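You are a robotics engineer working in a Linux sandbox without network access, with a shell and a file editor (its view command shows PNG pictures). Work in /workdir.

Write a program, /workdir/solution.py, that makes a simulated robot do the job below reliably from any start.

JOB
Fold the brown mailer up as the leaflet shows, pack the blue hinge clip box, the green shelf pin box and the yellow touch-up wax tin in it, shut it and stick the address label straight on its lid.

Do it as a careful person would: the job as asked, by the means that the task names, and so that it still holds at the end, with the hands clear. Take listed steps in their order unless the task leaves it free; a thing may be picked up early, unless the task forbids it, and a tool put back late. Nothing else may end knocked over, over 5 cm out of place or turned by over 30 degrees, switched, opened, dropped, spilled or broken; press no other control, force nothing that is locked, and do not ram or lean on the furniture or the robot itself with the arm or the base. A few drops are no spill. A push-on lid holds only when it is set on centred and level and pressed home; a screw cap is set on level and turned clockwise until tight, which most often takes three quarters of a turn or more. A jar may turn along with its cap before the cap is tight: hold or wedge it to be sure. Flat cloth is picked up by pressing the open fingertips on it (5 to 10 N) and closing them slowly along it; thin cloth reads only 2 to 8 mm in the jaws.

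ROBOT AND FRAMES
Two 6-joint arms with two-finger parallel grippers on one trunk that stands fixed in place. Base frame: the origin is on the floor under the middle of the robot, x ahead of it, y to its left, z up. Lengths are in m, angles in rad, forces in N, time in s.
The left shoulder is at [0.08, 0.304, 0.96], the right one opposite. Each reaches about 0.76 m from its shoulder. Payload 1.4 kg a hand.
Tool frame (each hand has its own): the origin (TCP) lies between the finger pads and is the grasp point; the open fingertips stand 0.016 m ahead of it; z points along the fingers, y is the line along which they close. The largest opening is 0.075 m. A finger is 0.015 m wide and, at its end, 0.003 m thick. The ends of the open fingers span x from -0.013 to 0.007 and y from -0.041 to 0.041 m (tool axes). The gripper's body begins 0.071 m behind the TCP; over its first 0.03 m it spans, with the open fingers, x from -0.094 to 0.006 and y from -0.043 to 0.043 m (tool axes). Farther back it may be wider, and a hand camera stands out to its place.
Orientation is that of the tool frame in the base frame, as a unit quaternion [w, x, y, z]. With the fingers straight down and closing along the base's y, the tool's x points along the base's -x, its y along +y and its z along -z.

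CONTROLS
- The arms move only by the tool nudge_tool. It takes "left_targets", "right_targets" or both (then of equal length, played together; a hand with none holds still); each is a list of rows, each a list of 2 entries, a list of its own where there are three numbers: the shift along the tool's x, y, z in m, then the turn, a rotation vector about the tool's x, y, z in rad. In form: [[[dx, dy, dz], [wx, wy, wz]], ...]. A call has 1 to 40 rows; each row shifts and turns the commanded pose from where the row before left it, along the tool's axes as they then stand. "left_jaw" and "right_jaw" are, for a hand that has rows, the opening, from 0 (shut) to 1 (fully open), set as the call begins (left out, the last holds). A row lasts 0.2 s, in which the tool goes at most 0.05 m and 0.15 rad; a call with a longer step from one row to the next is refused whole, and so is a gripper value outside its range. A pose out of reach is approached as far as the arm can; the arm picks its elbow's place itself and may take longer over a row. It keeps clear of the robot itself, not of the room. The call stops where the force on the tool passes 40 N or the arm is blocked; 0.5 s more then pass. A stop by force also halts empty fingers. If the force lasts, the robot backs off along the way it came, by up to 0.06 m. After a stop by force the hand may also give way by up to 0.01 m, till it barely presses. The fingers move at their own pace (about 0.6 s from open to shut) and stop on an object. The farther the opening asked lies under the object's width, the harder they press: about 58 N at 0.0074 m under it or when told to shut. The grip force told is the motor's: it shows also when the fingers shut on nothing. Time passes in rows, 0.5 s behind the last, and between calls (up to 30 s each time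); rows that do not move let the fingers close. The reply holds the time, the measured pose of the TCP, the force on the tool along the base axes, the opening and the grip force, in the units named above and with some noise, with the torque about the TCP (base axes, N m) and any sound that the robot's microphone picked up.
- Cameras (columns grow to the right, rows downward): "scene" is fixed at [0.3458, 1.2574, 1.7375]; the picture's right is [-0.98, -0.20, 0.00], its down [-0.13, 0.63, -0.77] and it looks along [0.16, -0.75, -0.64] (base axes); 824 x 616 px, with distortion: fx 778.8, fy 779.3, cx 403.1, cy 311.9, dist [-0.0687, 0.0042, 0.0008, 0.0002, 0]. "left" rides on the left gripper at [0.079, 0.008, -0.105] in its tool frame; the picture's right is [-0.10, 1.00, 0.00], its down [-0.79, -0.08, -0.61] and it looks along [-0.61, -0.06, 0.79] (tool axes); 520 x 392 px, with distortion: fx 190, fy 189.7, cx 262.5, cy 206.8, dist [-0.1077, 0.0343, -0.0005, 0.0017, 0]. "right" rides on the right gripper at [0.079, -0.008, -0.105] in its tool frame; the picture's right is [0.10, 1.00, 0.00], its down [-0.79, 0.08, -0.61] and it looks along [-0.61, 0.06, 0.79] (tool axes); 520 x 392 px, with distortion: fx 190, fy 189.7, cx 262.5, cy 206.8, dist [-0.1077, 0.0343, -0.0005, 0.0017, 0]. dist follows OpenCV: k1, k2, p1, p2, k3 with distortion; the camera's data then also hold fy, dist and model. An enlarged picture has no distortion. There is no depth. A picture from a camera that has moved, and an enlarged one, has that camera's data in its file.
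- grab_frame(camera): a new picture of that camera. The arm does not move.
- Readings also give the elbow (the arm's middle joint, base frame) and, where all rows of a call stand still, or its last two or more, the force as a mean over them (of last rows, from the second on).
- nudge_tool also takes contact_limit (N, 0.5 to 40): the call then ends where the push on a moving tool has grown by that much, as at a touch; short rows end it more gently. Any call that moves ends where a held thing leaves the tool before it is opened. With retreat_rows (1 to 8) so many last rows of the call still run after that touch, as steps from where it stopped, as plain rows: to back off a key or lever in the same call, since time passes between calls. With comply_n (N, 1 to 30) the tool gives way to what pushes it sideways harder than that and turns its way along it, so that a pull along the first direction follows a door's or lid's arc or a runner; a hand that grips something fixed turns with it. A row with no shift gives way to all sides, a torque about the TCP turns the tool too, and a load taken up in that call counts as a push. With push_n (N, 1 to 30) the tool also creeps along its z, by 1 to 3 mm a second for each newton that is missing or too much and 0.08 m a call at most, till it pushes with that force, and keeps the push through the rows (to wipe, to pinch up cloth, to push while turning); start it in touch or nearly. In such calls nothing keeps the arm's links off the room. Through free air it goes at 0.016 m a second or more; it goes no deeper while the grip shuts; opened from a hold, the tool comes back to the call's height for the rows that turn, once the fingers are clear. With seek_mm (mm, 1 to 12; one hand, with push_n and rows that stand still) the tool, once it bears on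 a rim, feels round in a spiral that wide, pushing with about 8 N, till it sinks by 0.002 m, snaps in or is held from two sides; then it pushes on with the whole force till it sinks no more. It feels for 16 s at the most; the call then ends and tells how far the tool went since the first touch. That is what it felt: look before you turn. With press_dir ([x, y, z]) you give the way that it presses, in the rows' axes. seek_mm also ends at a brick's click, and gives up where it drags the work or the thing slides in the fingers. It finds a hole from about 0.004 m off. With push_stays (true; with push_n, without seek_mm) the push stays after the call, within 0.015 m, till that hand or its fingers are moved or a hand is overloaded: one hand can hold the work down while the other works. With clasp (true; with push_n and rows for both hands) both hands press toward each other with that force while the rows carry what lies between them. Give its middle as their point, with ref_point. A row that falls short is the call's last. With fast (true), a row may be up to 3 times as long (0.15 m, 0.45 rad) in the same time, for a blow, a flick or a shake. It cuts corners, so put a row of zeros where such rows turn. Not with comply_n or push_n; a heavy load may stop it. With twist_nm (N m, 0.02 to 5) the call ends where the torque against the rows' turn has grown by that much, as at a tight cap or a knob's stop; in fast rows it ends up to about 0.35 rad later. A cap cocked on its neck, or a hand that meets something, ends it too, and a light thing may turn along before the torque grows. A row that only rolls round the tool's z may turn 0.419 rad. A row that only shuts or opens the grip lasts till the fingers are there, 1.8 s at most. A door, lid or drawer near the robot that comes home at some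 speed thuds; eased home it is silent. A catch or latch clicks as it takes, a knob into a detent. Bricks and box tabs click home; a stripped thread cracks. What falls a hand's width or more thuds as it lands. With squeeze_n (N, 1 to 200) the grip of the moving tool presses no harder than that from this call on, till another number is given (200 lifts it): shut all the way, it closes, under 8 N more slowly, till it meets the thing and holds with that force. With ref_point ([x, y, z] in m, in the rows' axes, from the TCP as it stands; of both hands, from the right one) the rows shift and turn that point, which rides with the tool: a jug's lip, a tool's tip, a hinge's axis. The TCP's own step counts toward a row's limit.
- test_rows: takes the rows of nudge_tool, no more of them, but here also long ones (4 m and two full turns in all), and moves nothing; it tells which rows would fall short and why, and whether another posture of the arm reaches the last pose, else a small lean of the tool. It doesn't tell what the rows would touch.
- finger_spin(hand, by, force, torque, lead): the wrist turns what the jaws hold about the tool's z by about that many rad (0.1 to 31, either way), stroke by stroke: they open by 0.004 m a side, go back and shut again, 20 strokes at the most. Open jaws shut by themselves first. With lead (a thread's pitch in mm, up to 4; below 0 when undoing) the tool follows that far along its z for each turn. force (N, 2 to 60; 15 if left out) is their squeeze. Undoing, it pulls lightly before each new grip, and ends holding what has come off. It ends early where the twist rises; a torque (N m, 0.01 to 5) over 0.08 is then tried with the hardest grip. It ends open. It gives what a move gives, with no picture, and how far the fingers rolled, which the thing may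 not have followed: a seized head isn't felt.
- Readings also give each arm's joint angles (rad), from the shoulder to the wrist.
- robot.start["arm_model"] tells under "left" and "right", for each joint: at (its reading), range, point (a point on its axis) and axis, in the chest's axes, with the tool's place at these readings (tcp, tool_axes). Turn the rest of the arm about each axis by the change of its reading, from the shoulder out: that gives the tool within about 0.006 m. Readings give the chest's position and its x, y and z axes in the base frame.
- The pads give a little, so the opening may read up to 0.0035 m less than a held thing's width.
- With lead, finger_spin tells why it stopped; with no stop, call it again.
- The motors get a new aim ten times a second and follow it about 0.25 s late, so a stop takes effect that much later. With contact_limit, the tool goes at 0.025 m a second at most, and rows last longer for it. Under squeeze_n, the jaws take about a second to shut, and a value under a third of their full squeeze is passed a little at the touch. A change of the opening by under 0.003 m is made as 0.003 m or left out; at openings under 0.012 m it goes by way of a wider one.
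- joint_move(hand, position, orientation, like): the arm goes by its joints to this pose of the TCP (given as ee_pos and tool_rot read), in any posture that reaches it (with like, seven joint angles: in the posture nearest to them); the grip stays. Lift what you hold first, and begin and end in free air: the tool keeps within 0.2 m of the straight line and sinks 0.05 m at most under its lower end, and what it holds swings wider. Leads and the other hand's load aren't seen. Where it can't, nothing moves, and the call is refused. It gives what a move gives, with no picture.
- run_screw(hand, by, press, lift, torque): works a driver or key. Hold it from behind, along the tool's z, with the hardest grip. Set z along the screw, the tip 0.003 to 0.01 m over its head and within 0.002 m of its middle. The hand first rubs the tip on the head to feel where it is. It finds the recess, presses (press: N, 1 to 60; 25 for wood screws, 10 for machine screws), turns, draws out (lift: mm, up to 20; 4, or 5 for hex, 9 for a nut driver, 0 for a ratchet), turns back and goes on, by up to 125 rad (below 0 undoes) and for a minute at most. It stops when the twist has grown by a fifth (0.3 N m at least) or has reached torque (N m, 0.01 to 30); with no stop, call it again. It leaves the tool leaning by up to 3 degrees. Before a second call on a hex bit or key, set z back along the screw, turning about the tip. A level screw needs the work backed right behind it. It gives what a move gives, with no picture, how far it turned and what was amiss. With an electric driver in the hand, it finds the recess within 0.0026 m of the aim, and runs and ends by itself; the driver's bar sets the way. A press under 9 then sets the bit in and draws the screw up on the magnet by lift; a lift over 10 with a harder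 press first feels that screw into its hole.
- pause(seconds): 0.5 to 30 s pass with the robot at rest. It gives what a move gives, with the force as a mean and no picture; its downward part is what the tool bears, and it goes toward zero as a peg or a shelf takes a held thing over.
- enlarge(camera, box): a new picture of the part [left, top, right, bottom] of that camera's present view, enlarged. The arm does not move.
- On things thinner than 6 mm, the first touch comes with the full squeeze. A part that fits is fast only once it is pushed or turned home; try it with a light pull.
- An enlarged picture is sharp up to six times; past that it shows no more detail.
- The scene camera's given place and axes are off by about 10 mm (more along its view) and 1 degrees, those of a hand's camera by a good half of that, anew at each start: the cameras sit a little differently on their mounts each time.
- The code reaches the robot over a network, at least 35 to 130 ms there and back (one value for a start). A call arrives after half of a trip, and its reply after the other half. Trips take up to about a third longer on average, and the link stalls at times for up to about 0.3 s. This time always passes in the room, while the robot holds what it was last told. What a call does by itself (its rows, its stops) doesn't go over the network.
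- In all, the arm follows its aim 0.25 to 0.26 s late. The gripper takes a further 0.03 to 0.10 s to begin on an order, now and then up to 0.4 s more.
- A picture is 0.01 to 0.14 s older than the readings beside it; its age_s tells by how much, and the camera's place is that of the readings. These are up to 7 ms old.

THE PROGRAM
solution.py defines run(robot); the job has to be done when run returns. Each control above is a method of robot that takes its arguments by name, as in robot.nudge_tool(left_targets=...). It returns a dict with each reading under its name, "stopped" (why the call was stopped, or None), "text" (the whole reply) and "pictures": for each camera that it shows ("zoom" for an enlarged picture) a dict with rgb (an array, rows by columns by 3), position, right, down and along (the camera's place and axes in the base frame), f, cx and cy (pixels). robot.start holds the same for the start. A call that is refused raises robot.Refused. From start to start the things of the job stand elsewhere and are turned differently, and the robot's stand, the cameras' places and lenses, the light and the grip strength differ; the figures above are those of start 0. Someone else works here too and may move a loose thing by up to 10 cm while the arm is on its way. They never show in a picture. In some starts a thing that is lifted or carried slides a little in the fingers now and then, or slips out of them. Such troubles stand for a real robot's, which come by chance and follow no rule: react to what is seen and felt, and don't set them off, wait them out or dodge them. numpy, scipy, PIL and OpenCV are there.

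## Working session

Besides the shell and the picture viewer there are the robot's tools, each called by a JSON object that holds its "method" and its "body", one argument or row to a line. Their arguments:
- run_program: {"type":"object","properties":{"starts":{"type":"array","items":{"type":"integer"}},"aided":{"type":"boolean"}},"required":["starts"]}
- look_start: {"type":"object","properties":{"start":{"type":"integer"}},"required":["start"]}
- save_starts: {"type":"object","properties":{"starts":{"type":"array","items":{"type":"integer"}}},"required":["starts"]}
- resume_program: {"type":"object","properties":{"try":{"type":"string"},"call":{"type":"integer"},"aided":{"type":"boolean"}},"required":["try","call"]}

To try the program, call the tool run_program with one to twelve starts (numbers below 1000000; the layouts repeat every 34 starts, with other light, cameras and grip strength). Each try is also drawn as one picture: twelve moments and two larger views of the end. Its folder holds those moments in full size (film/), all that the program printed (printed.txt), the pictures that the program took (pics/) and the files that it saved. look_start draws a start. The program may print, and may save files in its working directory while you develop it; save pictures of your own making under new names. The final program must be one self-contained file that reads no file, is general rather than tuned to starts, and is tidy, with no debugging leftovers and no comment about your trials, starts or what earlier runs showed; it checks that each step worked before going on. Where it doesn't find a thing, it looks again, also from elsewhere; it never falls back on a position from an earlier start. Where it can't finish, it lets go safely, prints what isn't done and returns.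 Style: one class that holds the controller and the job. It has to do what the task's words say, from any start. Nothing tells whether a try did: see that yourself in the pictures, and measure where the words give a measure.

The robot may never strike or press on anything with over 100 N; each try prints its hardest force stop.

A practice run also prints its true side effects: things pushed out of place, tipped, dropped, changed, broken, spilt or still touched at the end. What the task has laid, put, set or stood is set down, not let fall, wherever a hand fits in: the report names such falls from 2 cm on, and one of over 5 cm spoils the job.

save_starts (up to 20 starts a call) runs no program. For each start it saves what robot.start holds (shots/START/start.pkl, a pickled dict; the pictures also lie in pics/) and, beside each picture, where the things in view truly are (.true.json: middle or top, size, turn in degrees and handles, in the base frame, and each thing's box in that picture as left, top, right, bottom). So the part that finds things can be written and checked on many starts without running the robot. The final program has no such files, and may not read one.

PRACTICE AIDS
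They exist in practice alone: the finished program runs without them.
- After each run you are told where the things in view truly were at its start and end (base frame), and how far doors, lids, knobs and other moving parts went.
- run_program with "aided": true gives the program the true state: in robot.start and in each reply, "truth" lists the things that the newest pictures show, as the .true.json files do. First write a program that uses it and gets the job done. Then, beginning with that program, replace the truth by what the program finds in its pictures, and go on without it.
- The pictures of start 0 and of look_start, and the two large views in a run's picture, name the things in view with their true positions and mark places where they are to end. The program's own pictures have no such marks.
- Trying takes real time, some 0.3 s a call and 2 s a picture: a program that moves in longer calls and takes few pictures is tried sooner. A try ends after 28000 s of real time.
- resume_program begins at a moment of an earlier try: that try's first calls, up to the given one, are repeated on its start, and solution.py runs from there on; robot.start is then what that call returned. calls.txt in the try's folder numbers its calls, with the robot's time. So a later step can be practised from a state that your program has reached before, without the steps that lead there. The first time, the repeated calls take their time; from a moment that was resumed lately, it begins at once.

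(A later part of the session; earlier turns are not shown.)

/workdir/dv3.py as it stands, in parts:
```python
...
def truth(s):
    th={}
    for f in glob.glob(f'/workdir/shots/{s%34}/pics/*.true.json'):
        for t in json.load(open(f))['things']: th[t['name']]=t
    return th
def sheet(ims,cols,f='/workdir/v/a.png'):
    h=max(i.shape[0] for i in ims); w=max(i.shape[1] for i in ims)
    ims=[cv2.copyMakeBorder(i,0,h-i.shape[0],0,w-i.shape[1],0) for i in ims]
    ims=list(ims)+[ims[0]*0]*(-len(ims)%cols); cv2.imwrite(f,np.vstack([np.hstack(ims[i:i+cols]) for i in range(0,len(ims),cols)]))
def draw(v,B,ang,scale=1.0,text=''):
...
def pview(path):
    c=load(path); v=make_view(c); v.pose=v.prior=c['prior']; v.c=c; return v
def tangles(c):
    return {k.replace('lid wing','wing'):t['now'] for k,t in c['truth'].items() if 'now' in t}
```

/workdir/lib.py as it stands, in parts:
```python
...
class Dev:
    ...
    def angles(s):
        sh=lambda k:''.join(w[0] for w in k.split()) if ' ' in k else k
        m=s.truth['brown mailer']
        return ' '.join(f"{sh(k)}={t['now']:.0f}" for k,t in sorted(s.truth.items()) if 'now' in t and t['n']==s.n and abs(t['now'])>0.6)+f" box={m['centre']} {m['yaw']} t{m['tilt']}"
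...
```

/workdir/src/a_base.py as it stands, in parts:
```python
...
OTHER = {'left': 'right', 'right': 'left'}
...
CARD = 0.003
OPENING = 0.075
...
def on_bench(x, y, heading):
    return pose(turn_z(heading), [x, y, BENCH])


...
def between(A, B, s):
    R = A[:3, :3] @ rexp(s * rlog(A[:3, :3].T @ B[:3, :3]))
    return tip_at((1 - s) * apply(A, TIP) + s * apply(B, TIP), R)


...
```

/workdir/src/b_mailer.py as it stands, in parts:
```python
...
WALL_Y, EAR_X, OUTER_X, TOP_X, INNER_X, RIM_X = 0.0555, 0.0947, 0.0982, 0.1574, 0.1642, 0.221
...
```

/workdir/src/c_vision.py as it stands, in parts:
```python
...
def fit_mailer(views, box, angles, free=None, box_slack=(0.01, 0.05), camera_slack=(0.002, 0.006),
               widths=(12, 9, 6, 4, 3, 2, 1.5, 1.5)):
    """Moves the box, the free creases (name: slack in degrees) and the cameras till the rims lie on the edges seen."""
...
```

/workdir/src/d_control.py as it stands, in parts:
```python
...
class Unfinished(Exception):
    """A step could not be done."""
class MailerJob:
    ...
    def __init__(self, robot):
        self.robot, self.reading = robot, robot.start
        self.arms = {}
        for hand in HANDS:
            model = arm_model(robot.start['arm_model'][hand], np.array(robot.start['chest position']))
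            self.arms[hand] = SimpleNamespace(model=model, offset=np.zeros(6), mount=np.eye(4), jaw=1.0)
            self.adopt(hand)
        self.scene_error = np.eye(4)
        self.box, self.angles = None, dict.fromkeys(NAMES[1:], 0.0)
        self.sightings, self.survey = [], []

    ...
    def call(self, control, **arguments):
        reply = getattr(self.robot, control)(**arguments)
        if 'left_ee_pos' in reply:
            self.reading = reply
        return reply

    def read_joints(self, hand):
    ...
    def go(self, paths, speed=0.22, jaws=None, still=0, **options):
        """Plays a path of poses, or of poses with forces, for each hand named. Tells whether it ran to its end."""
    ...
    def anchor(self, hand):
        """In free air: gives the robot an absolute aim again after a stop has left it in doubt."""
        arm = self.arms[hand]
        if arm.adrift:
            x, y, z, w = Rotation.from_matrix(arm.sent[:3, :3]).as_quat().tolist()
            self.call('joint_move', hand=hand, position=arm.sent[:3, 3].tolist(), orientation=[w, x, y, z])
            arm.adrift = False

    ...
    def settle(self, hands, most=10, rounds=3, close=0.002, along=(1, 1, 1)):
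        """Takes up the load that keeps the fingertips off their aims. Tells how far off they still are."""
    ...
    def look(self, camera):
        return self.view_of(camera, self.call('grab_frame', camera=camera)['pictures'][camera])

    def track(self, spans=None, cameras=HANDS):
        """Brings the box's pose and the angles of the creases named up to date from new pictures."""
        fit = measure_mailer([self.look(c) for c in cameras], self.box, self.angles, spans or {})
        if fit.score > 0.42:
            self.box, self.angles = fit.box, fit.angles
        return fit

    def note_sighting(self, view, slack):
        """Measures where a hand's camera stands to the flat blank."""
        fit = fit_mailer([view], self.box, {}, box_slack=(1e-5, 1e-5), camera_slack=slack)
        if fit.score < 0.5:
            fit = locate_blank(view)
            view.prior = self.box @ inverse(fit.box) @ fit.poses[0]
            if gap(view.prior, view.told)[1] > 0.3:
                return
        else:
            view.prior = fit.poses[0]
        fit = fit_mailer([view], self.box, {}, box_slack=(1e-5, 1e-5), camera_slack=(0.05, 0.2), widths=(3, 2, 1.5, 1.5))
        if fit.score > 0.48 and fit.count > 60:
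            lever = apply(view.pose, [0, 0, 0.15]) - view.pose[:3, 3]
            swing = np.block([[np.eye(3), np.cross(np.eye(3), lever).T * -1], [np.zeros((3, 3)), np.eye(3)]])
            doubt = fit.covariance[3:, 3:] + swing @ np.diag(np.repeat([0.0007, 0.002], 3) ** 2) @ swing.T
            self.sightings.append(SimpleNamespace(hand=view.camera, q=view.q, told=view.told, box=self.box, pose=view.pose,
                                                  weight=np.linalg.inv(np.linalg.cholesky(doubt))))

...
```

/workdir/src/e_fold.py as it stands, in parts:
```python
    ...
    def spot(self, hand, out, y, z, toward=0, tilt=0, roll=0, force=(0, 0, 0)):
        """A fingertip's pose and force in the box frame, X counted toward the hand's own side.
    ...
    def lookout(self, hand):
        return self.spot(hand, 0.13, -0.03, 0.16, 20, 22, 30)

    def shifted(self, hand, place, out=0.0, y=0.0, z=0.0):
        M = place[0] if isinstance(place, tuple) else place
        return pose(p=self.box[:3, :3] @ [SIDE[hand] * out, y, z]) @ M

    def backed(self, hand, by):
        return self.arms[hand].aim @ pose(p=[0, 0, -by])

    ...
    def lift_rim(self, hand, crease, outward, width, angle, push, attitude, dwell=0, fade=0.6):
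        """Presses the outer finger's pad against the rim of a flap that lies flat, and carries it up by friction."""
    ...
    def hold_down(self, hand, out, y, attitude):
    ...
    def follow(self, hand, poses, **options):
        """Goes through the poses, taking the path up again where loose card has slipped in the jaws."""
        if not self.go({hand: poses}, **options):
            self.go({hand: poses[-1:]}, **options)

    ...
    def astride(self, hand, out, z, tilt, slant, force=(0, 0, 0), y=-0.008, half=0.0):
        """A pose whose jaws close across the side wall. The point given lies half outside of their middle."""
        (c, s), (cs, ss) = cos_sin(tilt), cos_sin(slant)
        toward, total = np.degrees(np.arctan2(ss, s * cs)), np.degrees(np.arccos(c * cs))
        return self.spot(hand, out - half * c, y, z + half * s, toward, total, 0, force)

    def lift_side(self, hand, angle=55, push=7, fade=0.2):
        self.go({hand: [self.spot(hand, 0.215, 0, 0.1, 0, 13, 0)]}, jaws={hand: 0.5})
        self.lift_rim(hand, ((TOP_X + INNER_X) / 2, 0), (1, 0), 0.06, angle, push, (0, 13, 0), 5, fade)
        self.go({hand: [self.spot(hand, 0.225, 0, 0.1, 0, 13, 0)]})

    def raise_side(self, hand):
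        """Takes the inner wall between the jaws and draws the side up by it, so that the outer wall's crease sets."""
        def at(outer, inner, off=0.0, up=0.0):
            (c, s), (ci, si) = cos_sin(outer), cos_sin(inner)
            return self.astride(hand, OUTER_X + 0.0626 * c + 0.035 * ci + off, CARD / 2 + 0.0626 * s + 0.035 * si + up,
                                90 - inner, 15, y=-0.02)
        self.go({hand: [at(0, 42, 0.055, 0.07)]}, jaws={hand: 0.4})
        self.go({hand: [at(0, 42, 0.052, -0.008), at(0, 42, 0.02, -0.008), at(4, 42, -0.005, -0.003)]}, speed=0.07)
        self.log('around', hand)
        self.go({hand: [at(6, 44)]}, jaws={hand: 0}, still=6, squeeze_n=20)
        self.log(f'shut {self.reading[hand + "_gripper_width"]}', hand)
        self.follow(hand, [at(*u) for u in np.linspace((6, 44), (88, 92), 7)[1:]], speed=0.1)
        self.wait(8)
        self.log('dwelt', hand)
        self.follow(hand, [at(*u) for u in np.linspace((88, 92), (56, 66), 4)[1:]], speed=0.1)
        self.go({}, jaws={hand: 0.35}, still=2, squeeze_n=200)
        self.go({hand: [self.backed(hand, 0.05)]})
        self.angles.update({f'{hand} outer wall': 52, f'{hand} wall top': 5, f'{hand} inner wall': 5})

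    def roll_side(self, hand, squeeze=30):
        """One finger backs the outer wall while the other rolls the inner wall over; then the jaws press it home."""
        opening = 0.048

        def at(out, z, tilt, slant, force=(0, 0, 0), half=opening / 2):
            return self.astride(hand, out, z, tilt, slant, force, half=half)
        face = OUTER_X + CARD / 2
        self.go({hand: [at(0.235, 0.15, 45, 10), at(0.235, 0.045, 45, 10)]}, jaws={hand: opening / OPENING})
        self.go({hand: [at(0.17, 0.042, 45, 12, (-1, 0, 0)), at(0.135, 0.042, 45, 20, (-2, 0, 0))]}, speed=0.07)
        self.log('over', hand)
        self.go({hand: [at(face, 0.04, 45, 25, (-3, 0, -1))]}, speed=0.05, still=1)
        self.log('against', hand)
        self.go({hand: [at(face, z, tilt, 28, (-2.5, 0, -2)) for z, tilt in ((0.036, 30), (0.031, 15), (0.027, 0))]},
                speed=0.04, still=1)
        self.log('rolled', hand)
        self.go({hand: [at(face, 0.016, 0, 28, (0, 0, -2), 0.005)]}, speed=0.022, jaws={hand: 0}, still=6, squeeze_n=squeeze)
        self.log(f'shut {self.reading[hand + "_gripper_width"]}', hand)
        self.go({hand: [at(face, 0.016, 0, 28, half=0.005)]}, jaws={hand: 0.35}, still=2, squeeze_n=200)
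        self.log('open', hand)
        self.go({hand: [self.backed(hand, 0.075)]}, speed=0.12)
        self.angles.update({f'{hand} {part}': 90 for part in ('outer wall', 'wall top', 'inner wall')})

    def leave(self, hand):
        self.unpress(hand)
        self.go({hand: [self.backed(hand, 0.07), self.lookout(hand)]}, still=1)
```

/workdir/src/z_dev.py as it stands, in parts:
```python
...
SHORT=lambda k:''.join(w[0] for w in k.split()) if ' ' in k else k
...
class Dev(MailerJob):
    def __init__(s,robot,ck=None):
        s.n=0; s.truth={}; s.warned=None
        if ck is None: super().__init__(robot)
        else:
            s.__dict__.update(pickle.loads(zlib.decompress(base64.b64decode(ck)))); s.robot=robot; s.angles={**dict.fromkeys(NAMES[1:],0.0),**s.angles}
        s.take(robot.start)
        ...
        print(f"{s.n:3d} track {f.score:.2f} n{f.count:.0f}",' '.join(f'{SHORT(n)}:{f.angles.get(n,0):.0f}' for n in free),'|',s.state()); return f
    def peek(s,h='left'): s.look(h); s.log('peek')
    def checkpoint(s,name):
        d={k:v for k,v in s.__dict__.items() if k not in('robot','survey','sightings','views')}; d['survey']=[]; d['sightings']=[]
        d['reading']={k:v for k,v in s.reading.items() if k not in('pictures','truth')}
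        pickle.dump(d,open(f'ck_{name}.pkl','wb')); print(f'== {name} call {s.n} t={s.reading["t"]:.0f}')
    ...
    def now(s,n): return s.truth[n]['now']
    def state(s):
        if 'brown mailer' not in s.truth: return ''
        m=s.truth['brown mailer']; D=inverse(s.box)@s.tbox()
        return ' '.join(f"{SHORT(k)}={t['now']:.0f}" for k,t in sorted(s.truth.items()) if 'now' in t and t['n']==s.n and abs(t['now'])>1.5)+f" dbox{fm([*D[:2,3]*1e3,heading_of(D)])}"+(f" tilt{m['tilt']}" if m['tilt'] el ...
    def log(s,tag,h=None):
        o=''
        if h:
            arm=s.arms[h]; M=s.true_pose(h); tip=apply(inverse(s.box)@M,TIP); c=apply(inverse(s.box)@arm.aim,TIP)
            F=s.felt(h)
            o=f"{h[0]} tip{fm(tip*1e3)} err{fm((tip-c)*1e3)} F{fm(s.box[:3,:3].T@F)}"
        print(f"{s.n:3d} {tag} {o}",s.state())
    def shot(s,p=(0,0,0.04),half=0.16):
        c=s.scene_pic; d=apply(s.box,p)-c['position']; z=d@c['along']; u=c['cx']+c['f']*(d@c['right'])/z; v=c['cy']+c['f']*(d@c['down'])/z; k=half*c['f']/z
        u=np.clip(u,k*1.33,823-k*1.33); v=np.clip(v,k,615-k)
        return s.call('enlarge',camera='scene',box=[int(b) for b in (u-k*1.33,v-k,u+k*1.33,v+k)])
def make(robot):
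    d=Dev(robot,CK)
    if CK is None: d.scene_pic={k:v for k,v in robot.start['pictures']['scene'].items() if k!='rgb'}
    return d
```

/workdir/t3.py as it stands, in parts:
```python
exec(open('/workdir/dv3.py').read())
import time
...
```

{"method": "resume_program", "body": {
  "try": "055_start32",
  "call": 218,
  "aided": true
}}

```text
start 32: the program ran to its end; ended at 452 s after 20 calls; force stops 0; side effects: none; picture: runs/061_start32/film.png
truly, at the start (base frame, m): brown mailer middle [0.418, -0.009, 0.741], turned -96.0 degrees; blue hinge clip box middle [0.505, 0.387, 0.749], turned 174.0 degrees; brown mailer inside top [0.422, -0.01, 0.743], turned -96.0 degrees; green shelf pin box middle [0.487, 0.286, 0.748], turned 15.0 degrees; yellow touch-up wax tin middle [0.572, 0.26, 0.748], turned -102.0 degrees; address label middle [0.525, -0.321, 0.815], turned -111.0 degrees; brown mailer left front ear middle [0.347, 0.118, 0.741], turned to -0.0 degrees (shut 90.0, open 0.0); brown mailer left inner wall middle [0.438, 0.183, 0.741], turned to 0.0 degrees (shut 90.0, open 0.0); brown mailer left wall top middle [0.434, 0.151, 0.741], turned to 0.0 degrees (shut 90.0, open 0.0); brown mailer right inner wall middle [0.399, -0.202, 0.741], turned to 0.0 degrees (shut 90.0, open 0.0); brown mailer left outer wall middle [0.431, 0.118, 0.741], turned to -0.0 degrees (shut 90.0, open 0.0); label feeder middle [0.565, -0.336, 0.777], turned -111.0 degrees; brown mailer right wall top middle [0.403, -0.17, 0.741], turned to 0.0 degrees (shut 90.0, open 0.0); brown mailer right front ear middle [0.323, -0.12, 0.741], turned to -0.0 degrees (shut 90.0, open 0.0); brown mailer front wall middle [0.334, -0.001, 0.741],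 turned to 0.0 degrees (shut 90.0, open 0.0); brown mailer left back ear middle [0.513, 0.101, 0.741], turned to 0.0 degrees (shut 90.0, open 0.0)
truly, at the end (base frame, m): brown mailer middle [0.395, 0.004, 0.741], turned -100.0 degrees; blue hinge clip box middle [0.505, 0.387, 0.749], turned 174.0 degrees; brown mailer inside top [0.399, 0.003, 0.743], turned -100.0 degrees; green shelf pin box middle [0.45, 0.261, 0.748], turned -8.0 degrees; yellow touch-up wax tin middle [0.572, 0.26, 0.748], turned -102.0 degrees; address label middle [0.525, -0.32, 0.815], turned -111.0 degrees; brown mailer left lid wing middle [0.477, 0.1, 0.855], turned to -6.9 degrees (shut 90.0, open 0.0); brown mailer right lid wing middle [0.437, -0.114, 0.855], turned to 0.3 degrees (shut 90.0, open 0.0); brown mailer left wall top middle [0.411, 0.098, 0.801], turned to 82.4 degrees (shut 90.0, open 0.0); brown mailer left outer wall middle [0.412, 0.101, 0.771], turned to 89.5 degrees (shut 90.0, open 0.0); brown mailer left inner wall middle [0.411, 0.094, 0.772], turned to 96.8 degrees (shut 90.0, open 0.0); brown mailer right front ear middle [0.347, -0.085, 0.771], turned to 88.7 degrees (shut 90.0, open 0.0); brown mailer tuck flap middle [0.461, -0.007, 0.934], turned to -1.4 degrees (shut 90.0, open 0.0); brown mailer right back ear middle [0.411, -0.093, 0.771], turned to 94.8 degrees (shut 90.0, open 0.0); brown mailer lid middle [0.456, -0.007, 0.854], turned to -1.1 degrees (shut 90.0, open 0.0); brown mailer right outer wall middle [0.373, -0.122, 0.742], turned to 0.1 degrees (shut 90.0, open 0.0)
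truly, parts that move: brown mailer left front ear turns from 90 (shut) to 0 (open) degrees: -0 at the start, -0 to 112.8 on the way, 89.5 at the end; brown mailer left inner wall turns from 90 (shut) to 0 (open) degrees: 0 at the start, 0 to 111.1 on the way, 96.8 at the end; brown mailer left wall top turns from 90 (shut) to 0 (open) degrees: 0 at the start, 0 to 82.8 on the way, 82.4 at the end; brown mailer right inner wall turns from 90 (shut) to 0 (open) degrees: 0 at the start, 0 to 0 on the way, 0 at the end; brown mailer left outer wall turns from 90 (shut) to 0 (open) degrees: -0 at the start, -0 to 92 on the way, 89.5 at the end; brown mailer right wall top turns from 90 (shut) to 0 (open) degrees: 0 at the start, 0 to 0 on the way, 0 at the end; brown mailer right front ear turns from 90 (shut) to 0 (open) degrees: -0 at the start, -0 to 88.8 on the way, 88.7 at the end; brown mailer front wall turns from 90 (shut) to 0 (open) degrees: 0 at the start, 0 to 87.9 on the way, 87.9 at the end
219 sq 90.2 68.9 111.1 tab x91.9 z2.8 82.4 83.9 89.7 89.7 0.0085
219 g34.9 l tip[-93 -6 30] err[2 2 2] F[-0 0 -3] bw=82 fw=84 lbe=90 lfe=90 liw=111 low=90 lwt=69 rbe=95 rfe=89 dbox[-3 0 0]
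221 single 89.9 70.4 109.7 tab x91.9 z2.7 82.4 83.9 89.5 89.5 0.0183
221 g4.2 l tip[-96 -7 29] err[3 1 1] F[-8 0 -3] bw=82 fw=84 lbe=90 lfe=90 liw=110 low=90 lwt=70 rbe=95 rfe=89 dbox[-4 1 0]
222 N8 89.8 72.4 107.8 tab x91.9 z2.5 82.5 83.9 89.5 89.5 0.0183
222 g3.8 l tip[-98 -11 15] err[1 -3 -5] F[-9 -1 -5] bw=82 fw=84 lbe=90 lfe=90 liw=108 low=90 lwt=72 rbe=95 rfe=89 dbox[-6 1 0]
223 N8 89.8 72.7 107.5 tab x91.9 z2.4 82.6 83.9 89.5 89.5 0.0183
223 g4.0 l tip[-99 -13 6] err[0 -5 -6] F[-9 -1 -4] bw=83 fw=84 lbe=90 lfe=90 liw=108 low=90 lwt=73 rbe=95 rfe=89 dbox[-7 0 0]
224 N12 89.8 73.3 106.9 tab x91.9 z2.4 82.6 83.9 89.5 89.5 0.0188
224 g6.6 l tip[-98 -15 4] err[1 -7 -4] F[-13 -1 -11] bw=83 fw=84 lbe=90 lfe=90 liw=107 low=90 lwt=73 rbe=95 rfe=89 dbox[-7 0 0]
225 open 89.8 72.1 106.9 tab x90.7 z2.5 82.7 83.9 89.5 89.5 0.0297
226 out 89.8 72.1 106.9 tab x90.7 z2.5 82.7 83.9 89.5 89.5 0.0297
== caught call 226 t=433
231 above l tip[-94 -1 79] err[-0 -1 -1] F[0 0 -1] bw=83 fw=84 lbe=90 lfe=90 liw=107 low=90 lwt=72 lw=-7 dbox[-7 0 0]
232 3 89.7 74.0 105.1 tab x90.7 z2.3 82.7 83.9 89.5 89.5 0.0377
232 F3 l tip[-95 -3 63] err[-1 -3 -0] F[0 0 -4] bw=83 fw=84 lbe=90 lfe=90 liw=105 low=90 lwt=74 lw=-7 dbox[-7 0 0]
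233 7 89.6 78.1 101.1 tab x90.7 z1.9 82.8 83.9 89.4 89.5 0.0377
233 F7 l tip[-95 -3 63] err[-1 -3 -0] F[-0 0 -8] bw=83 fw=84 lbe=89 lfe=90 liw=101 low=90 lwt=78 lw=-7 dbox[-7 0 0]
   !! 234 heard: click, click
234 11 89.6 80.5 98.7 tab x90.7 z1.6 86.6 87.0 89.5 89.5 0.0377
234 F11 l tip[-94 -3 62] err[0 -3 -1] F[-0 -0 -11] bw=87 fw=87 lbe=90 lfe=90 liw=99 low=90 lwt=80 lw=-7 dbox[-7 0 0]
235 15 89.6 80.6 98.6 tab x90.6 z1.6 87.5 87.9 89.5 89.5 0.0377
235 F15 l tip[-93 -3 63] err[1 -3 -0] F[-0 -0 -16] bw=88 fw=88 lbe=90 lfe=90 liw=99 low=90 lwt=81 lw=-7 dbox[-7 0 0]
   !! 236 the left forearm leant on something, up to 5 N
236 20 90.4 82.8 96.8 tab x91.0 z1.2 87.5 87.9 89.9 89.9 0.0377
236 F20 l tip[-92 -2 63] err[2 -2 -0] F[-1 -0 -20] bw=88 fw=88 lbe=90 lfe=90 liw=97 low=90 lwt=83 lw=-7 dbox[-7 0 0]
   !! 237 the left forearm leant on something, up to 6 N
238 off 89.5 82.4 96.8 tab x90.6 z1.4 87.5 87.9 89.5 89.5 0.0377
```

```bash
cd /workdir; python3 - <<'E'
p='src/e_fold.py'; s=open(p).read()
s=s.replace("""    def lift_side(self, hand, angle=55, push=7, fade=0.2):
        self.go({hand: [self.spot(hand, 0.215, 0, 0.1, 0, 13, 0)]}, jaws={hand: 0.5})
        self.lift_rim(hand, ((TOP_X + INNER_X) / 2, 0), (1, 0), 0.06, angle, push, (0, 13, 0), 5, fade)
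""","""    def lift_side(self, hand):
        self.go({hand: [self.spot(hand, 0.215, 0, 0.1, 0, 13, 0)]}, jaws={hand: 0.5})
        self.lift_rim(hand, ((TOP_X + INNER_X) / 2, 0), (1, 0), 0.06, 62, 7.5, (0, 13, 0), 6, 0.2)
""")
s=s.replace("""        def at(outer, inner, off=0.0, up=0.0):""","""        def at(outer, inner, off=0.0, up=0.0, push=0.0):""")
s=s.replace("""                                90 - inner, 15, y=-0.02)
        self.go({hand: [at(0, 42, 0.055, 0.07)]}""","""                                90 - inner, 15, (-push * s, 0, 0), -0.02)
        self.go({hand: [at(0, 42, 0.055, 0.07)]}""")
s=s.replace("[at(*u) for u in np.linspace((6, 44), (88, 92), 7)[1:]]","[at(*u, push=2.2) for u in np.linspace((6, 44), (88, 92), 7)[1:]]")
a=s.index("    def roll_side"); b=s.index("    def leave")
s=s[:a]+'''    def roll_side(self, hand):
        """One finger backs the outer wall while the other rolls the inner wall over and rubs its tabs into their slots."""
        opening, face, foot = 0.048, OUTER_X + CARD / 2, 0.09

        def at(out, z, tilt, slant, force=(0, 0, 0), half=opening / 2):
            return self.astride(hand, out, z, tilt, slant, force, half=half)
        self.go({hand: [at(0.235, 0.15, 45, 10), at(0.235, 0.03, 45, 10)]}, jaws={hand: opening / OPENING})
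        self.go({hand: [at(0.19, 0.03, 45, 12, (-1, 0, 0)), at(0.135, 0.042, 45, 20, (-2, 0, 0))]}, speed=0.07)
        self.log('over', hand)
        self.follow(hand, [at(face, 0.04, 45, 25, (-3, 0, -1))], speed=0.05, still=1)
        self.follow(hand, [at(face, z, tilt, 28, (-2.5, 0, -2)) for z, tilt in ((0.038, 30), (0.036, 15), (0.036, 0))],
                    speed=0.04, still=1)
        self.log('rolled', hand)
        self.follow(hand, [at(face, 0.03, 0, 28, (0, 0, -2), 0.005)], speed=0.02, jaws={hand: 0}, still=7, squeeze_n=30)
        self.go({hand: [at(face, 0.03, 0, 28, (6, 0, -2), 0.005)]})
        self.follow(hand, [at(foot, 0.03, 0, 28, (7.5, 0, -2), -0.009)], speed=0.02, jaws={hand: 0.24}, still=1, squeeze_n=200)
        self.follow(hand, [at(foot, 0.014, 0, 28, (7.5, 0, -6), -0.009)], speed=0.02, still=1)
        self.log('rubbed', hand)
        self.follow(hand, [at(face, 0.012, 0, 28, half=0.005)], jaws={hand: 0.4}, still=2)
        self.go({hand: [self.backed(hand, 0.085)]}, speed=0.12)

    def seat_tabs(self, hand):
        """Presses on the rolled wall's top, harder and harder, till both of its tabs have clicked home."""
        def at(z, push=0):
            return self.spot(hand, 0.094, 0, z, 0, 5, 85, (0, 0, -push))
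        self.go({hand: [at(0.12), at(0.08)]}, jaws={hand: 0.5}, still=1)
        self.settle([hand], 3, 1)
        clicks = self.clicks
        for push in (3, 12, 19, 25, 31):
            self.go({hand: [at(0.063, push)]}, speed=0.03, still=2)
            self.log(f'seat {push}', hand)
            if self.clicks - clicks >= 2 and push > 15:
                break
        self.go({hand: [at(0.063), at(0.09)]})
        return self.clicks - clicks >= 2

    def fold_side(self, hand):
        outer, top, inner = (f'{hand} {part}' for part in ('outer wall', 'wall top', 'inner wall'))
        for _ in range(9):
            if self.angles[outer] > 78:
                self.leave(OTHER[hand])
                if self.seat_tabs(hand):
                    self.angles.update({outer: 90, top: 85, inner: 95, 'front wall': 88, 'back wall': 88,
                                        f'{hand} front ear': 90, f'{hand} back ear': 90})
                    return self.go({hand: [self.lookout(hand)]})
                guesses = [(90, 72, 108), (50, 42, 63)]
            else:
                self.hold_down(OTHER[hand], 0.015, -0.01, (60, 29, 0))
                if self.angles[outer] > 30:
                    self.roll_side(hand)
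                    guesses = [(90, 72, 108), (50, 42, 63), (45, 3, 9)]
                elif self.angles[outer] + self.angles[top] + self.angles[inner] > 7:
                    self.raise_side(hand)
                    guesses = [(47, 3, 9), (20, 3, 9), (0, 3, 7)]
                else:
                    self.lift_side(hand)
                    guesses = [(0, 3, 7)]
            self.go({hand: [self.lookout(hand)]}, still=1)
            self.anchor(hand)
            self.recognise([dict(zip((outer, top, inner), guess)) for guess in guesses], {outer: 10, top: 3, inner: 10}, [hand])
        raise Unfinished(f'the {hand} side wall is not locked')

    def slide(self, goal):
        """Takes the front wall between the jaws and slides the box to the goal."""
        hand = 'left' if goal[1, 3] + self.box[1, 3] > 0 else 'right'

        def at(z):
            return self.spot(hand, 0.045, -WALL_Y - 0.003, z, 0, 12, 90)
        self.go({hand: [at(0.12), at(0.08)]}, jaws={hand: 0.45})
        self.go({hand: [at(0.036)]}, speed=0.1)
        self.go({}, jaws={hand: 0}, still=6, squeeze_n=20)
        start, path = self.box, []
        for u in np.linspace(0, 1, 5)[1:]:
            self.box = between(start, goal, u)
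            path.append(at(0.036))
        self.follow(hand, path, speed=0.1, still=1)
        self.log('slid', hand)
        self.go({}, jaws={hand: 0.45}, still=2, squeeze_n=200)
        self.go({hand: [at(0.1), self.lookout(hand)], OTHER[hand]: [self.lookout(OTHER[hand])] * 2}, still=1)
        self.track()

'''+s[b:]
s=s.replace("""        self.go({hand: [self.backed(hand, 0.05)]})
        self.angles.update({f'{hand} outer wall': 52, f'{hand} wall top': 5, f'{hand} inner wall': 5})
""","""        self.go({hand: [self.backed(hand, 0.05), self.shifted(hand, self.backed(hand, 0.05), z=0.03)]})
""")
s=s.replace("""        self.go({hand: [self.spot(hand, 0.225, 0, 0.1, 0, 13, 0)]})
""","""        self.go({hand: [self.spot(hand, 0.225, 0, 0.1, 0, 13, 0)]})
""")
open(p,'w').write(s)
p='src/d_control.py'; s=open(p).read()
s=s.replace("""            self.reading = reply
        return reply""","""            self.reading = reply
        self.clicks += sum(line.count('click') for line in reply['text'].splitlines() if line.startswith('heard'))
        return reply""")
s=s.replace("self.sightings, self.survey = [], []","self.sightings, self.survey, self.clicks = [], [], 0")
s=s.replace("""    def note_sighting""",'''    def recognise(self, guesses, free, cameras):
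        """Takes up the one of the guessed sets of fold angles that fits new pictures best, refined."""
        views = [self.look(c) for c in cameras]
        fit = max((fit_mailer(views, self.box, {**self.angles, **guess}, free, (0.008, 0.06)) for guess in guesses),
                  key=evidence)
        self.box, self.angles = fit.box, fit.angles
        return fit

    def note_sighting''')
open(p,'w').write(s)
p='src/z_dev.py'; s=open(p).read()
s=s.replace("s.n=0; s.truth={}; s.warned=None","s.n=0; s.truth={}; s.warned=None; s.clicks=0")
s=s.replace("    def peek(","""    def recognise(s,g,free,*a,**k):
        f=super().recognise(g,free,*a,**k); print(f"{s.n:3d} recog {f.score:.2f} n{f.count:.0f}",' '.join(f'{SHORT(n)}:{f.angles.get(n,0):.0f}' for n in free),'|',s.state()); return f
    def peek(""")
s=s.replace("""if t['n']==s.n""","""if t['n']==s.n""")
s=s.replace("""for k,t in sorted(s.truth.items()) if 'now' in t and t['n']==s.n and abs(t['now'])>1.5)""","""for k,t in sorted(s.truth.items()) if 'now' in t and s.changed(k,t['now']))""")
s=s.replace("    def state(s):","""    def changed(s,k,v):
        if abs(v-s.__dict__.setdefault('shown',{}).get(k,0))<1.5: return False
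        s.shown[k]=v; return True
    def state(s):""")
open(p,'w').write(s)
E
cat > e2.py <<'E'
def run(robot):
    d=make(robot)
    d.fold_side('left'); d.checkpoint('lside')
    d.slide(on_bench(0.39,0.1,-80)); d.checkpoint('slid')
    d.fold_side('right'); d.track(); d.checkpoint('sides'); d.shot()
E
./mk e2.py 51 ears
```

```text
resume 051_start32 call 193
```

{"method": "resume_program", "body": {
  "try": "051_start32",
  "call": 193,
  "aided": true
}}

```text
start 32: the program crashed; ended at 737 s after 201 calls; force stops 0; side effects: sp box is still touched; picture: runs/062_start32/film.png
truly, at the start (base frame, m): brown mailer middle [0.418, -0.009, 0.741], turned -96.0 degrees; blue hinge clip box middle [0.505, 0.387, 0.749], turned 174.0 degrees; brown mailer inside top [0.422, -0.01, 0.743], turned -96.0 degrees; green shelf pin box middle [0.487, 0.286, 0.748], turned 15.0 degrees; yellow touch-up wax tin middle [0.572, 0.26, 0.748], turned -102.0 degrees; address label middle [0.525, -0.321, 0.815], turned -111.0 degrees; brown mailer left front ear middle [0.347, 0.118, 0.741], turned to -0.0 degrees (shut 90.0, open 0.0); brown mailer left inner wall middle [0.438, 0.183, 0.741], turned to 0.0 degrees (shut 90.0, open 0.0); brown mailer left wall top middle [0.434, 0.151, 0.741], turned to 0.0 degrees (shut 90.0, open 0.0); brown mailer right inner wall middle [0.399, -0.202, 0.741], turned to 0.0 degrees (shut 90.0, open 0.0); brown mailer left outer wall middle [0.431, 0.118, 0.741], turned to -0.0 degrees (shut 90.0, open 0.0); label feeder middle [0.565, -0.336, 0.777], turned -111.0 degrees; brown mailer right wall top middle [0.403, -0.17, 0.741], turned to 0.0 degrees (shut 90.0, open 0.0); brown mailer right front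 ear middle [0.323, -0.12, 0.741], turned to -0.0 degrees (shut 90.0, open 0.0); brown mailer front wall middle [0.334, -0.001, 0.741], turned to 0.0 degrees (shut 90.0, open 0.0); brown mailer left back ear middle [0.513, 0.101, 0.741], turned to 0.0 degrees (shut 90.0, open 0.0)
truly, at the end (base frame, m): brown mailer middle [0.391, 0.088, 0.741], turned -78.0 degrees; blue hinge clip box middle [0.505, 0.387, 0.749], turned 174.0 degrees; brown mailer inside top [0.395, 0.089, 0.743], turned -78.0 degrees; green shelf pin box middle [0.448, 0.25, 0.748], turned -6.0 degrees; yellow touch-up wax tin middle [0.572, 0.26, 0.748], turned -102.0 degrees; address label middle [0.525, -0.32, 0.815], turned -111.0 degrees; brown mailer front wall middle [0.337, 0.076, 0.771], turned to 89.7 degrees (shut 90.0, open 0.0); brown mailer left inner wall middle [0.372, 0.177, 0.773], turned to 98.6 degrees (shut 90.0, open 0.0); brown mailer left outer wall middle [0.37, 0.184, 0.771], turned to 89.6 degrees (shut 90.0, open 0.0); brown mailer back wall middle [0.446, 0.1, 0.771], turned to 88.8 degrees (shut 90.0, open 0.0); brown mailer left wall top middle [0.371, 0.181, 0.801], turned to 80.6 degrees (shut 90.0, open 0.0); brown mailer right lid wing middle [0.472, -0.006, 0.855], turned to 0.3 degrees (shut 90.0, open 0.0); brown mailer right inner wall middle [0.415, -0.018, 0.806], turned to 72.3 degrees (shut 90.0, open 0.0); brown mailer right front ear middle [0.382, -0.012, 0.77], turned to 88.8 degrees (shut 90.0, open 0.0); brown mailer lid middle [0.448, 0.101, 0.854], turned to -0.6 degrees (shut 90.0, open 0.0); brown mailer right wall top middle [0.42, -0.044, 0.792], turned to 33.5 degrees (shut 90.0, open 0.0)
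truly, parts that move: brown mailer left front ear turns from 90 (shut) to 0 (open) degrees: -0 at the start, -0 to 113.1 on the way, 89.5 at the end; brown mailer left inner wall turns from 90 (shut) to 0 (open) degrees: 0 at the start, -0.1 to 110.8 on the way, 98.6 at the end; brown mailer left wall top turns from 90 (shut) to 0 (open) degrees: 0 at the start, -0.3 to 80.7 on the way, 80.6 at the end; brown mailer right inner wall turns from 90 (shut) to 0 (open) degrees: 0 at the start, 0 to 128.4 on the way, 72.3 at the end; brown mailer left outer wall turns from 90 (shut) to 0 (open) degrees: -0 at the start, -0 to 92.1 on the way, 89.6 at the end; brown mailer right wall top turns from 90 (shut) to 0 (open) degrees: 0 at the start, 0 to 59.7 on the way, 33.5 at the end; brown mailer right front ear turns from 90 (shut) to 0 (open) degrees: -0 at the start, -0 to 91.3 on the way, 88.8 at the end; brown mailer front wall turns from 90 (shut) to 0 (open) degrees: 0 at the start, 0 to 89.7 on the way, 89.7 at the end
t:6 riw:34 | riw=33 row=53 rwt=6 dbox[-5 1 0]
319 over r tip[115 -9 61] err[-3 -1 2] F[-2 1 -1] riw=37 row=84 dbox[-5 1 0]
321 rolled r tip[73 -6 38] err[-3 2 2] F[-2 -1 -1] rfe=91 riw=112 row=90 rwt=16 dbox[-5 1 0]
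325 rubbed r tip[97 -8 13] err[-2 -0 -1] F[8 -1 -4] fw=89 rbe=90 riw=121 rwt=58 dbox[-3 1 0]
329 recog 0.66 n187 row:51 rwt:41 riw:59 | rfe=89 riw=72 rwt=30 dbox[-6 -0 1]
331 over r tip[112 -11 62] err[-6 -3 3] F[-1 1 -1] row=52 dbox[-6 -0 1]
333 rolled r tip[72 -13 33] err[-4 -5 -3] F[-1 -1 2] riw=96 row=90 rwt=37 dbox[-6 -0 1]
337 rubbed r tip[99 -13 10] err[-0 -5 -4] F[8 -1 -4] riw=120 rwt=59 dbox[-3 0 1]
341 recog 0.66 n198 row:52 rwt:41 riw:61 | riw=72 rwt=32 dbox[-6 1 1]
343 over r tip[110 -12 63] err[-8 -4 4] F[-1 0 -1] row=53 dbox[-6 1 1]
345 rolled r tip[72 -14 32] err[-4 -6 -4] F[-1 -2 3] riw=94 row=90 rwt=39 dbox[-6 1 1]
349 rubbed r tip[97 -13 10] err[-2 -5 -4] F[8 -1 -3] riw=120 rwt=59 dbox[-5 0 1]
353 recog 0.67 n193 row:49 rwt:41 riw:60 | riw=72 rwt=33 dbox[-5 0 1]
355 over r tip[111 -13 63] err[-7 -5 4] F[-0 0 -0] row=54 dbox[-4 -0 1]
357 rolled r tip[73 -13 33] err[-3 -5 -3] F[-1 -1 1] riw=93 row=90 rwt=39 dbox[-4 -0 1]
361 rubbed r tip[99 -13 9] err[-0 -5 -5] F[8 -1 -3] riw=120 rwt=60 dbox[-2 0 1]
365 recog 0.66 n194 row:49 rwt:41 riw:60 | lid=-1 riw=72 rwt=33 dbox[-5 -1 1]
367 over r tip[111 -11 63] err[-7 -3 4] F[-1 1 -1] row=55 dbox[-5 -1 1]
369 rolled r tip[73 -13 32] err[-2 -5 -4] F[-2 -0 0] riw=93 row=90 rwt=40 dbox[-5 -1 1]
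373 rubbed r tip[100 -13 10] err[1 -5 -4] F[8 -1 -3] riw=120 rwt=60 dbox[-2 -0 1]
377 recog 0.66 n198 row:50 rwt:41 riw:61 | riw=72 rwt=34 dbox[-5 -0 0]
384 over r tip[112 -13 62] err[-6 -5 3] F[-0 -0 -0] row=53 dbox[-5 -0 0]
386 rolled r tip[73 -14 32] err[-2 -6 -4] F[-1 -1 2] riw=93 row=90 rwt=40 dbox[-5 -0 0]
390 rubbed r tip[99 -15 9] err[-0 -7 -5] F[8 -1 -2] riw=120 rwt=60 dbox[-2 -1 0]
394 recog 0.67 n195 row:50 rwt:41 riw:60 | riw=72 rwt=34 dbox[-5 -0 0]
Traceback (most recent call last):
  File "solution.py", line 1185, in run
    d.fold_side('right'); d.track(); d.checkpoint('sides'); d.shot()
    ~~~~~~~~~~~^^^^^^^^^
  File "solution.py", line 1088, in fold_side
    raise Unfinished(f'the {hand} side wall is not locked')
<run_path>.Unfinished: the right side wall is not locked
```

```bash
cd /workdir && cut -c1-150 runs/062_start32/printed.txt | head -48
```

```text
199 rim [57.2 -0.9] l tip[-200 -3 3] err[3 -3 1] F[8 0 -2] bw=82 fw=85 lbe=87 lfe=87 llw=-7 lw=-7 rbe=95 rfe=89 dbox[-2 0 0]
200 lifted [37.1 44.9] l tip[-179 -2 48] err[-10 -2 -5] F[8 0 -4] liw=36 lwt=15 dbox[-2 0 0]
201 left l tip[-212 -4 55] err[-4 -4 -4] F[1 1 2] liw=14 lwt=1 dbox[-2 0 0]
205 recog 0.65 n232 low:-1 lwt:3 liw:8 |  dbox[-3 -0 1]
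207 around l tip[-184 -20 24] err[-3 0 -2] F[0 -0 0] liw=18 low=4 lwt=5 dbox[-3 -0 1]
208 shut 0.0022 l tip[-184 -23 31] err[1 -3 -1] F[-0 -0 0] liw=27 low=7 lwt=10 dbox[-4 -0 1]
210 dwelt l tip[-99 -21 99] err[-0 -1 -0] F[2 -1 2] lbe=89 lfe=89 liw=7 low=86 lwt=-0 dbox[-4 -0 1]
215 recog 0.55 n202 low:42 lwt:4 liw:26 | lbe=87 lfe=87 liw=12 low=49 lwt=1 dbox[3 -0 3]
217 over l tip[-114 -10 62] err[4 -2 3] F[2 1 -1] lfe=88 liw=15 low=83 lwt=3 dbox[3 -0 3]
219 rolled l tip[-65 -8 38] err[11 0 2] F[1 -0 -2] lbe=96 lfe=97 liw=44 low=91 lwt=79 dbox[3 -0 3]
223 rubbed l tip[-93 -6 14] err[6 2 -0] F[-8 -1 -5] lbe=90 lfe=90 liw=109 lwt=69 dbox[-2 1 3]
227 recog 0.69 n178 low:67 lwt:3 liw:9 |  dbox[-1 -0 1]
229 over l tip[-111 -12 62] err[7 -4 3] F[1 0 -1]  dbox[-1 -0 1]
231 rolled l tip[-71 -13 32] err[5 -5 -4] F[1 -0 0] liw=79 lwt=53 dbox[-1 -0 1]
235 rubbed l tip[-96 -13 11] err[3 -5 -3] F[-9 -1 -3] liw=108 lwt=72 dbox[-4 -1 1]
239 recog 0.69 n183 low:68 lwt:3 liw:9 |  dbox[-1 -1 1]
241 over l tip[-112 -11 62] err[6 -3 3] F[2 1 -2]  dbox[-1 -1 1]
243 rolled l tip[-71 -15 31] err[5 -7 -5] F[1 -1 1] lwt=70 dbox[-1 -1 1]
247 rubbed l tip[-96 -15 9] err[3 -7 -5] F[-8 0 -5] lwt=73 dbox[-5 -1 0]
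251 recog 0.65 n181 low:66 lwt:72 liw:111 |  dbox[-2 -1 1]
258 over l tip[-111 -10 63] err[7 -2 4] F[1 1 -1]  dbox[-2 -1 1]
260 rolled l tip[-71 -14 32] err[5 -6 -4] F[1 0 -1] lwt=71 dbox[-2 -1 1]
264 rubbed l tip[-101 -17 7] err[-2 -9 -7] F[-8 -1 -2] lwt=73 dbox[-9 -1 1]
268 recog 0.72 n224 low:91 lwt:72 liw:109 |  dbox[-2 -1 1]
273 seat 3 l tip[-94 -3 62] err[-0 -3 -1] F[-0 0 -4] liw=106 dbox[-2 -1 1]
274 seat 12 l tip[-93 -2 62] err[1 -2 -1] F[-0 0 -13] liw=100 lwt=79 dbox[-2 -1 1]
   !! 275 heard: click, click
275 seat 19 l tip[-93 -2 62] err[1 -2 -1] F[-0 -0 -20] bw=86 fw=88 lwt=81 lid=-2 dbox[-2 -1 1]
== lside call 277 t=524
281 slid l tip[-46 -61 35] err[-1 -2 -1] F[0 0 -0] bw=88 liw=98 dbox[0 -4 -0] tilt1
285 track 0.69 n649  |  dbox[-2 -0 0]
== slid call 285 t=538
291 rim [61.4  1.1] r tip[204 -2 5] err[1 -2 0] F[-9 0 -3]  dbox[-2 -0 0]
292 lifted [25.  56.3] r tip[167 -2 61] err[-4 -2 1] F[-6 0 -6] riw=56 rwt=12 dbox[-2 -0 0]
293 left r tip[208 -1 64] err[-1 -1 -1] F[0 0 -0] riw=25 rwt=3 dbox[-2 -0 0]
297 recog 0.61 n271 row:3 rwt:4 riw:16 |  dbox[-4 -0 -0]
299 around r tip[190 -8 48] err[8 12 22] F[-6 2 -7] riw=63 rwt=8 dbox[-8 3 3]
300 shut 0.0 r tip[186 -6 58] err[0 14 25] F[-4 1 -7] riw=61 rwt=4 dbox[-8 3 3]
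302 dwelt r tip[83 -19 101] err[-16 1 2] F[0 -0 1]  dbox[-8 3 3]
307 recog 0.64 n264 row:5 rwt:4 riw:22 | riw=32 dbox[-4 0 1]
309 around r tip[188 -19 23] err[7 1 -3] F[-2 0 -1] riw=48 row=6 rwt=9 dbox[-4 0 1]
310 shut 0.0 r tip[188 -20 30] err[2 -0 -3] F[-0 0 1] riw=40 row=4 rwt=6 dbox[-4 0 1]
312 dwelt r tip[90 -19 100] err[-9 1 1] F[-1 -0 0] riw=52 rwt=10 dbox[-4 0 1]
317 recog 0.68 n243 row:36 rwt:6 riw:34 | riw=33 row=53 rwt=6 dbox[-5 1 0]
319 over r tip[115 -9 61] err[-3 -1 2] F[-2 1 -1] riw=37 row=84 dbox[-5 1 0]
321 rolled r tip[73 -6 38] err[-3 2 2] F[-2 -1 -1] rfe=91 riw=112 row=90 rwt=16 dbox[-5 1 0]
325 rubbed r tip[97 -8 13] err[-2 -0 -1] F[8 -1 -4] fw=89 rbe=90 riw=121 rwt=58 dbox[-3 1 0]
329 recog 0.66 n187 row:51 rwt:41 riw:59 | rfe=89 riw=72 rwt=30 dbox[-6 -0 1]
```

```bash
cd /workdir; cat > t2.py <<'E'
exec(open('/workdir/dv3.py').read())
ims=[]
for f in ('205_left','215_left','227_left','297_right','317_right','329_right'):
    v=pview(f'/workdir/runs/062_start32/p{f}.png'); m=v.c['truth']['brown mailer']; B=on_bench(*m['centre'][:2],m['yaw']); A=tangles(v.c)
    fit=fit_mailer([v],B,A,box_slack=(1e-5,1e-5),camera_slack=(0.004,0.02))
    ims.append(draw(v,B,A,1.5,f'{f} {fit.score:.2f} {fit.count:.0f}')[:400,130:650]); cv2.putText(ims[-1],f'{f} {fit.score:.2f} {fit.count:.0f}',(2,14),0,0.5,(0,0,255),1)
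sheet(ims,3)
E
python3 t2.py
```

```text
(no output)
```

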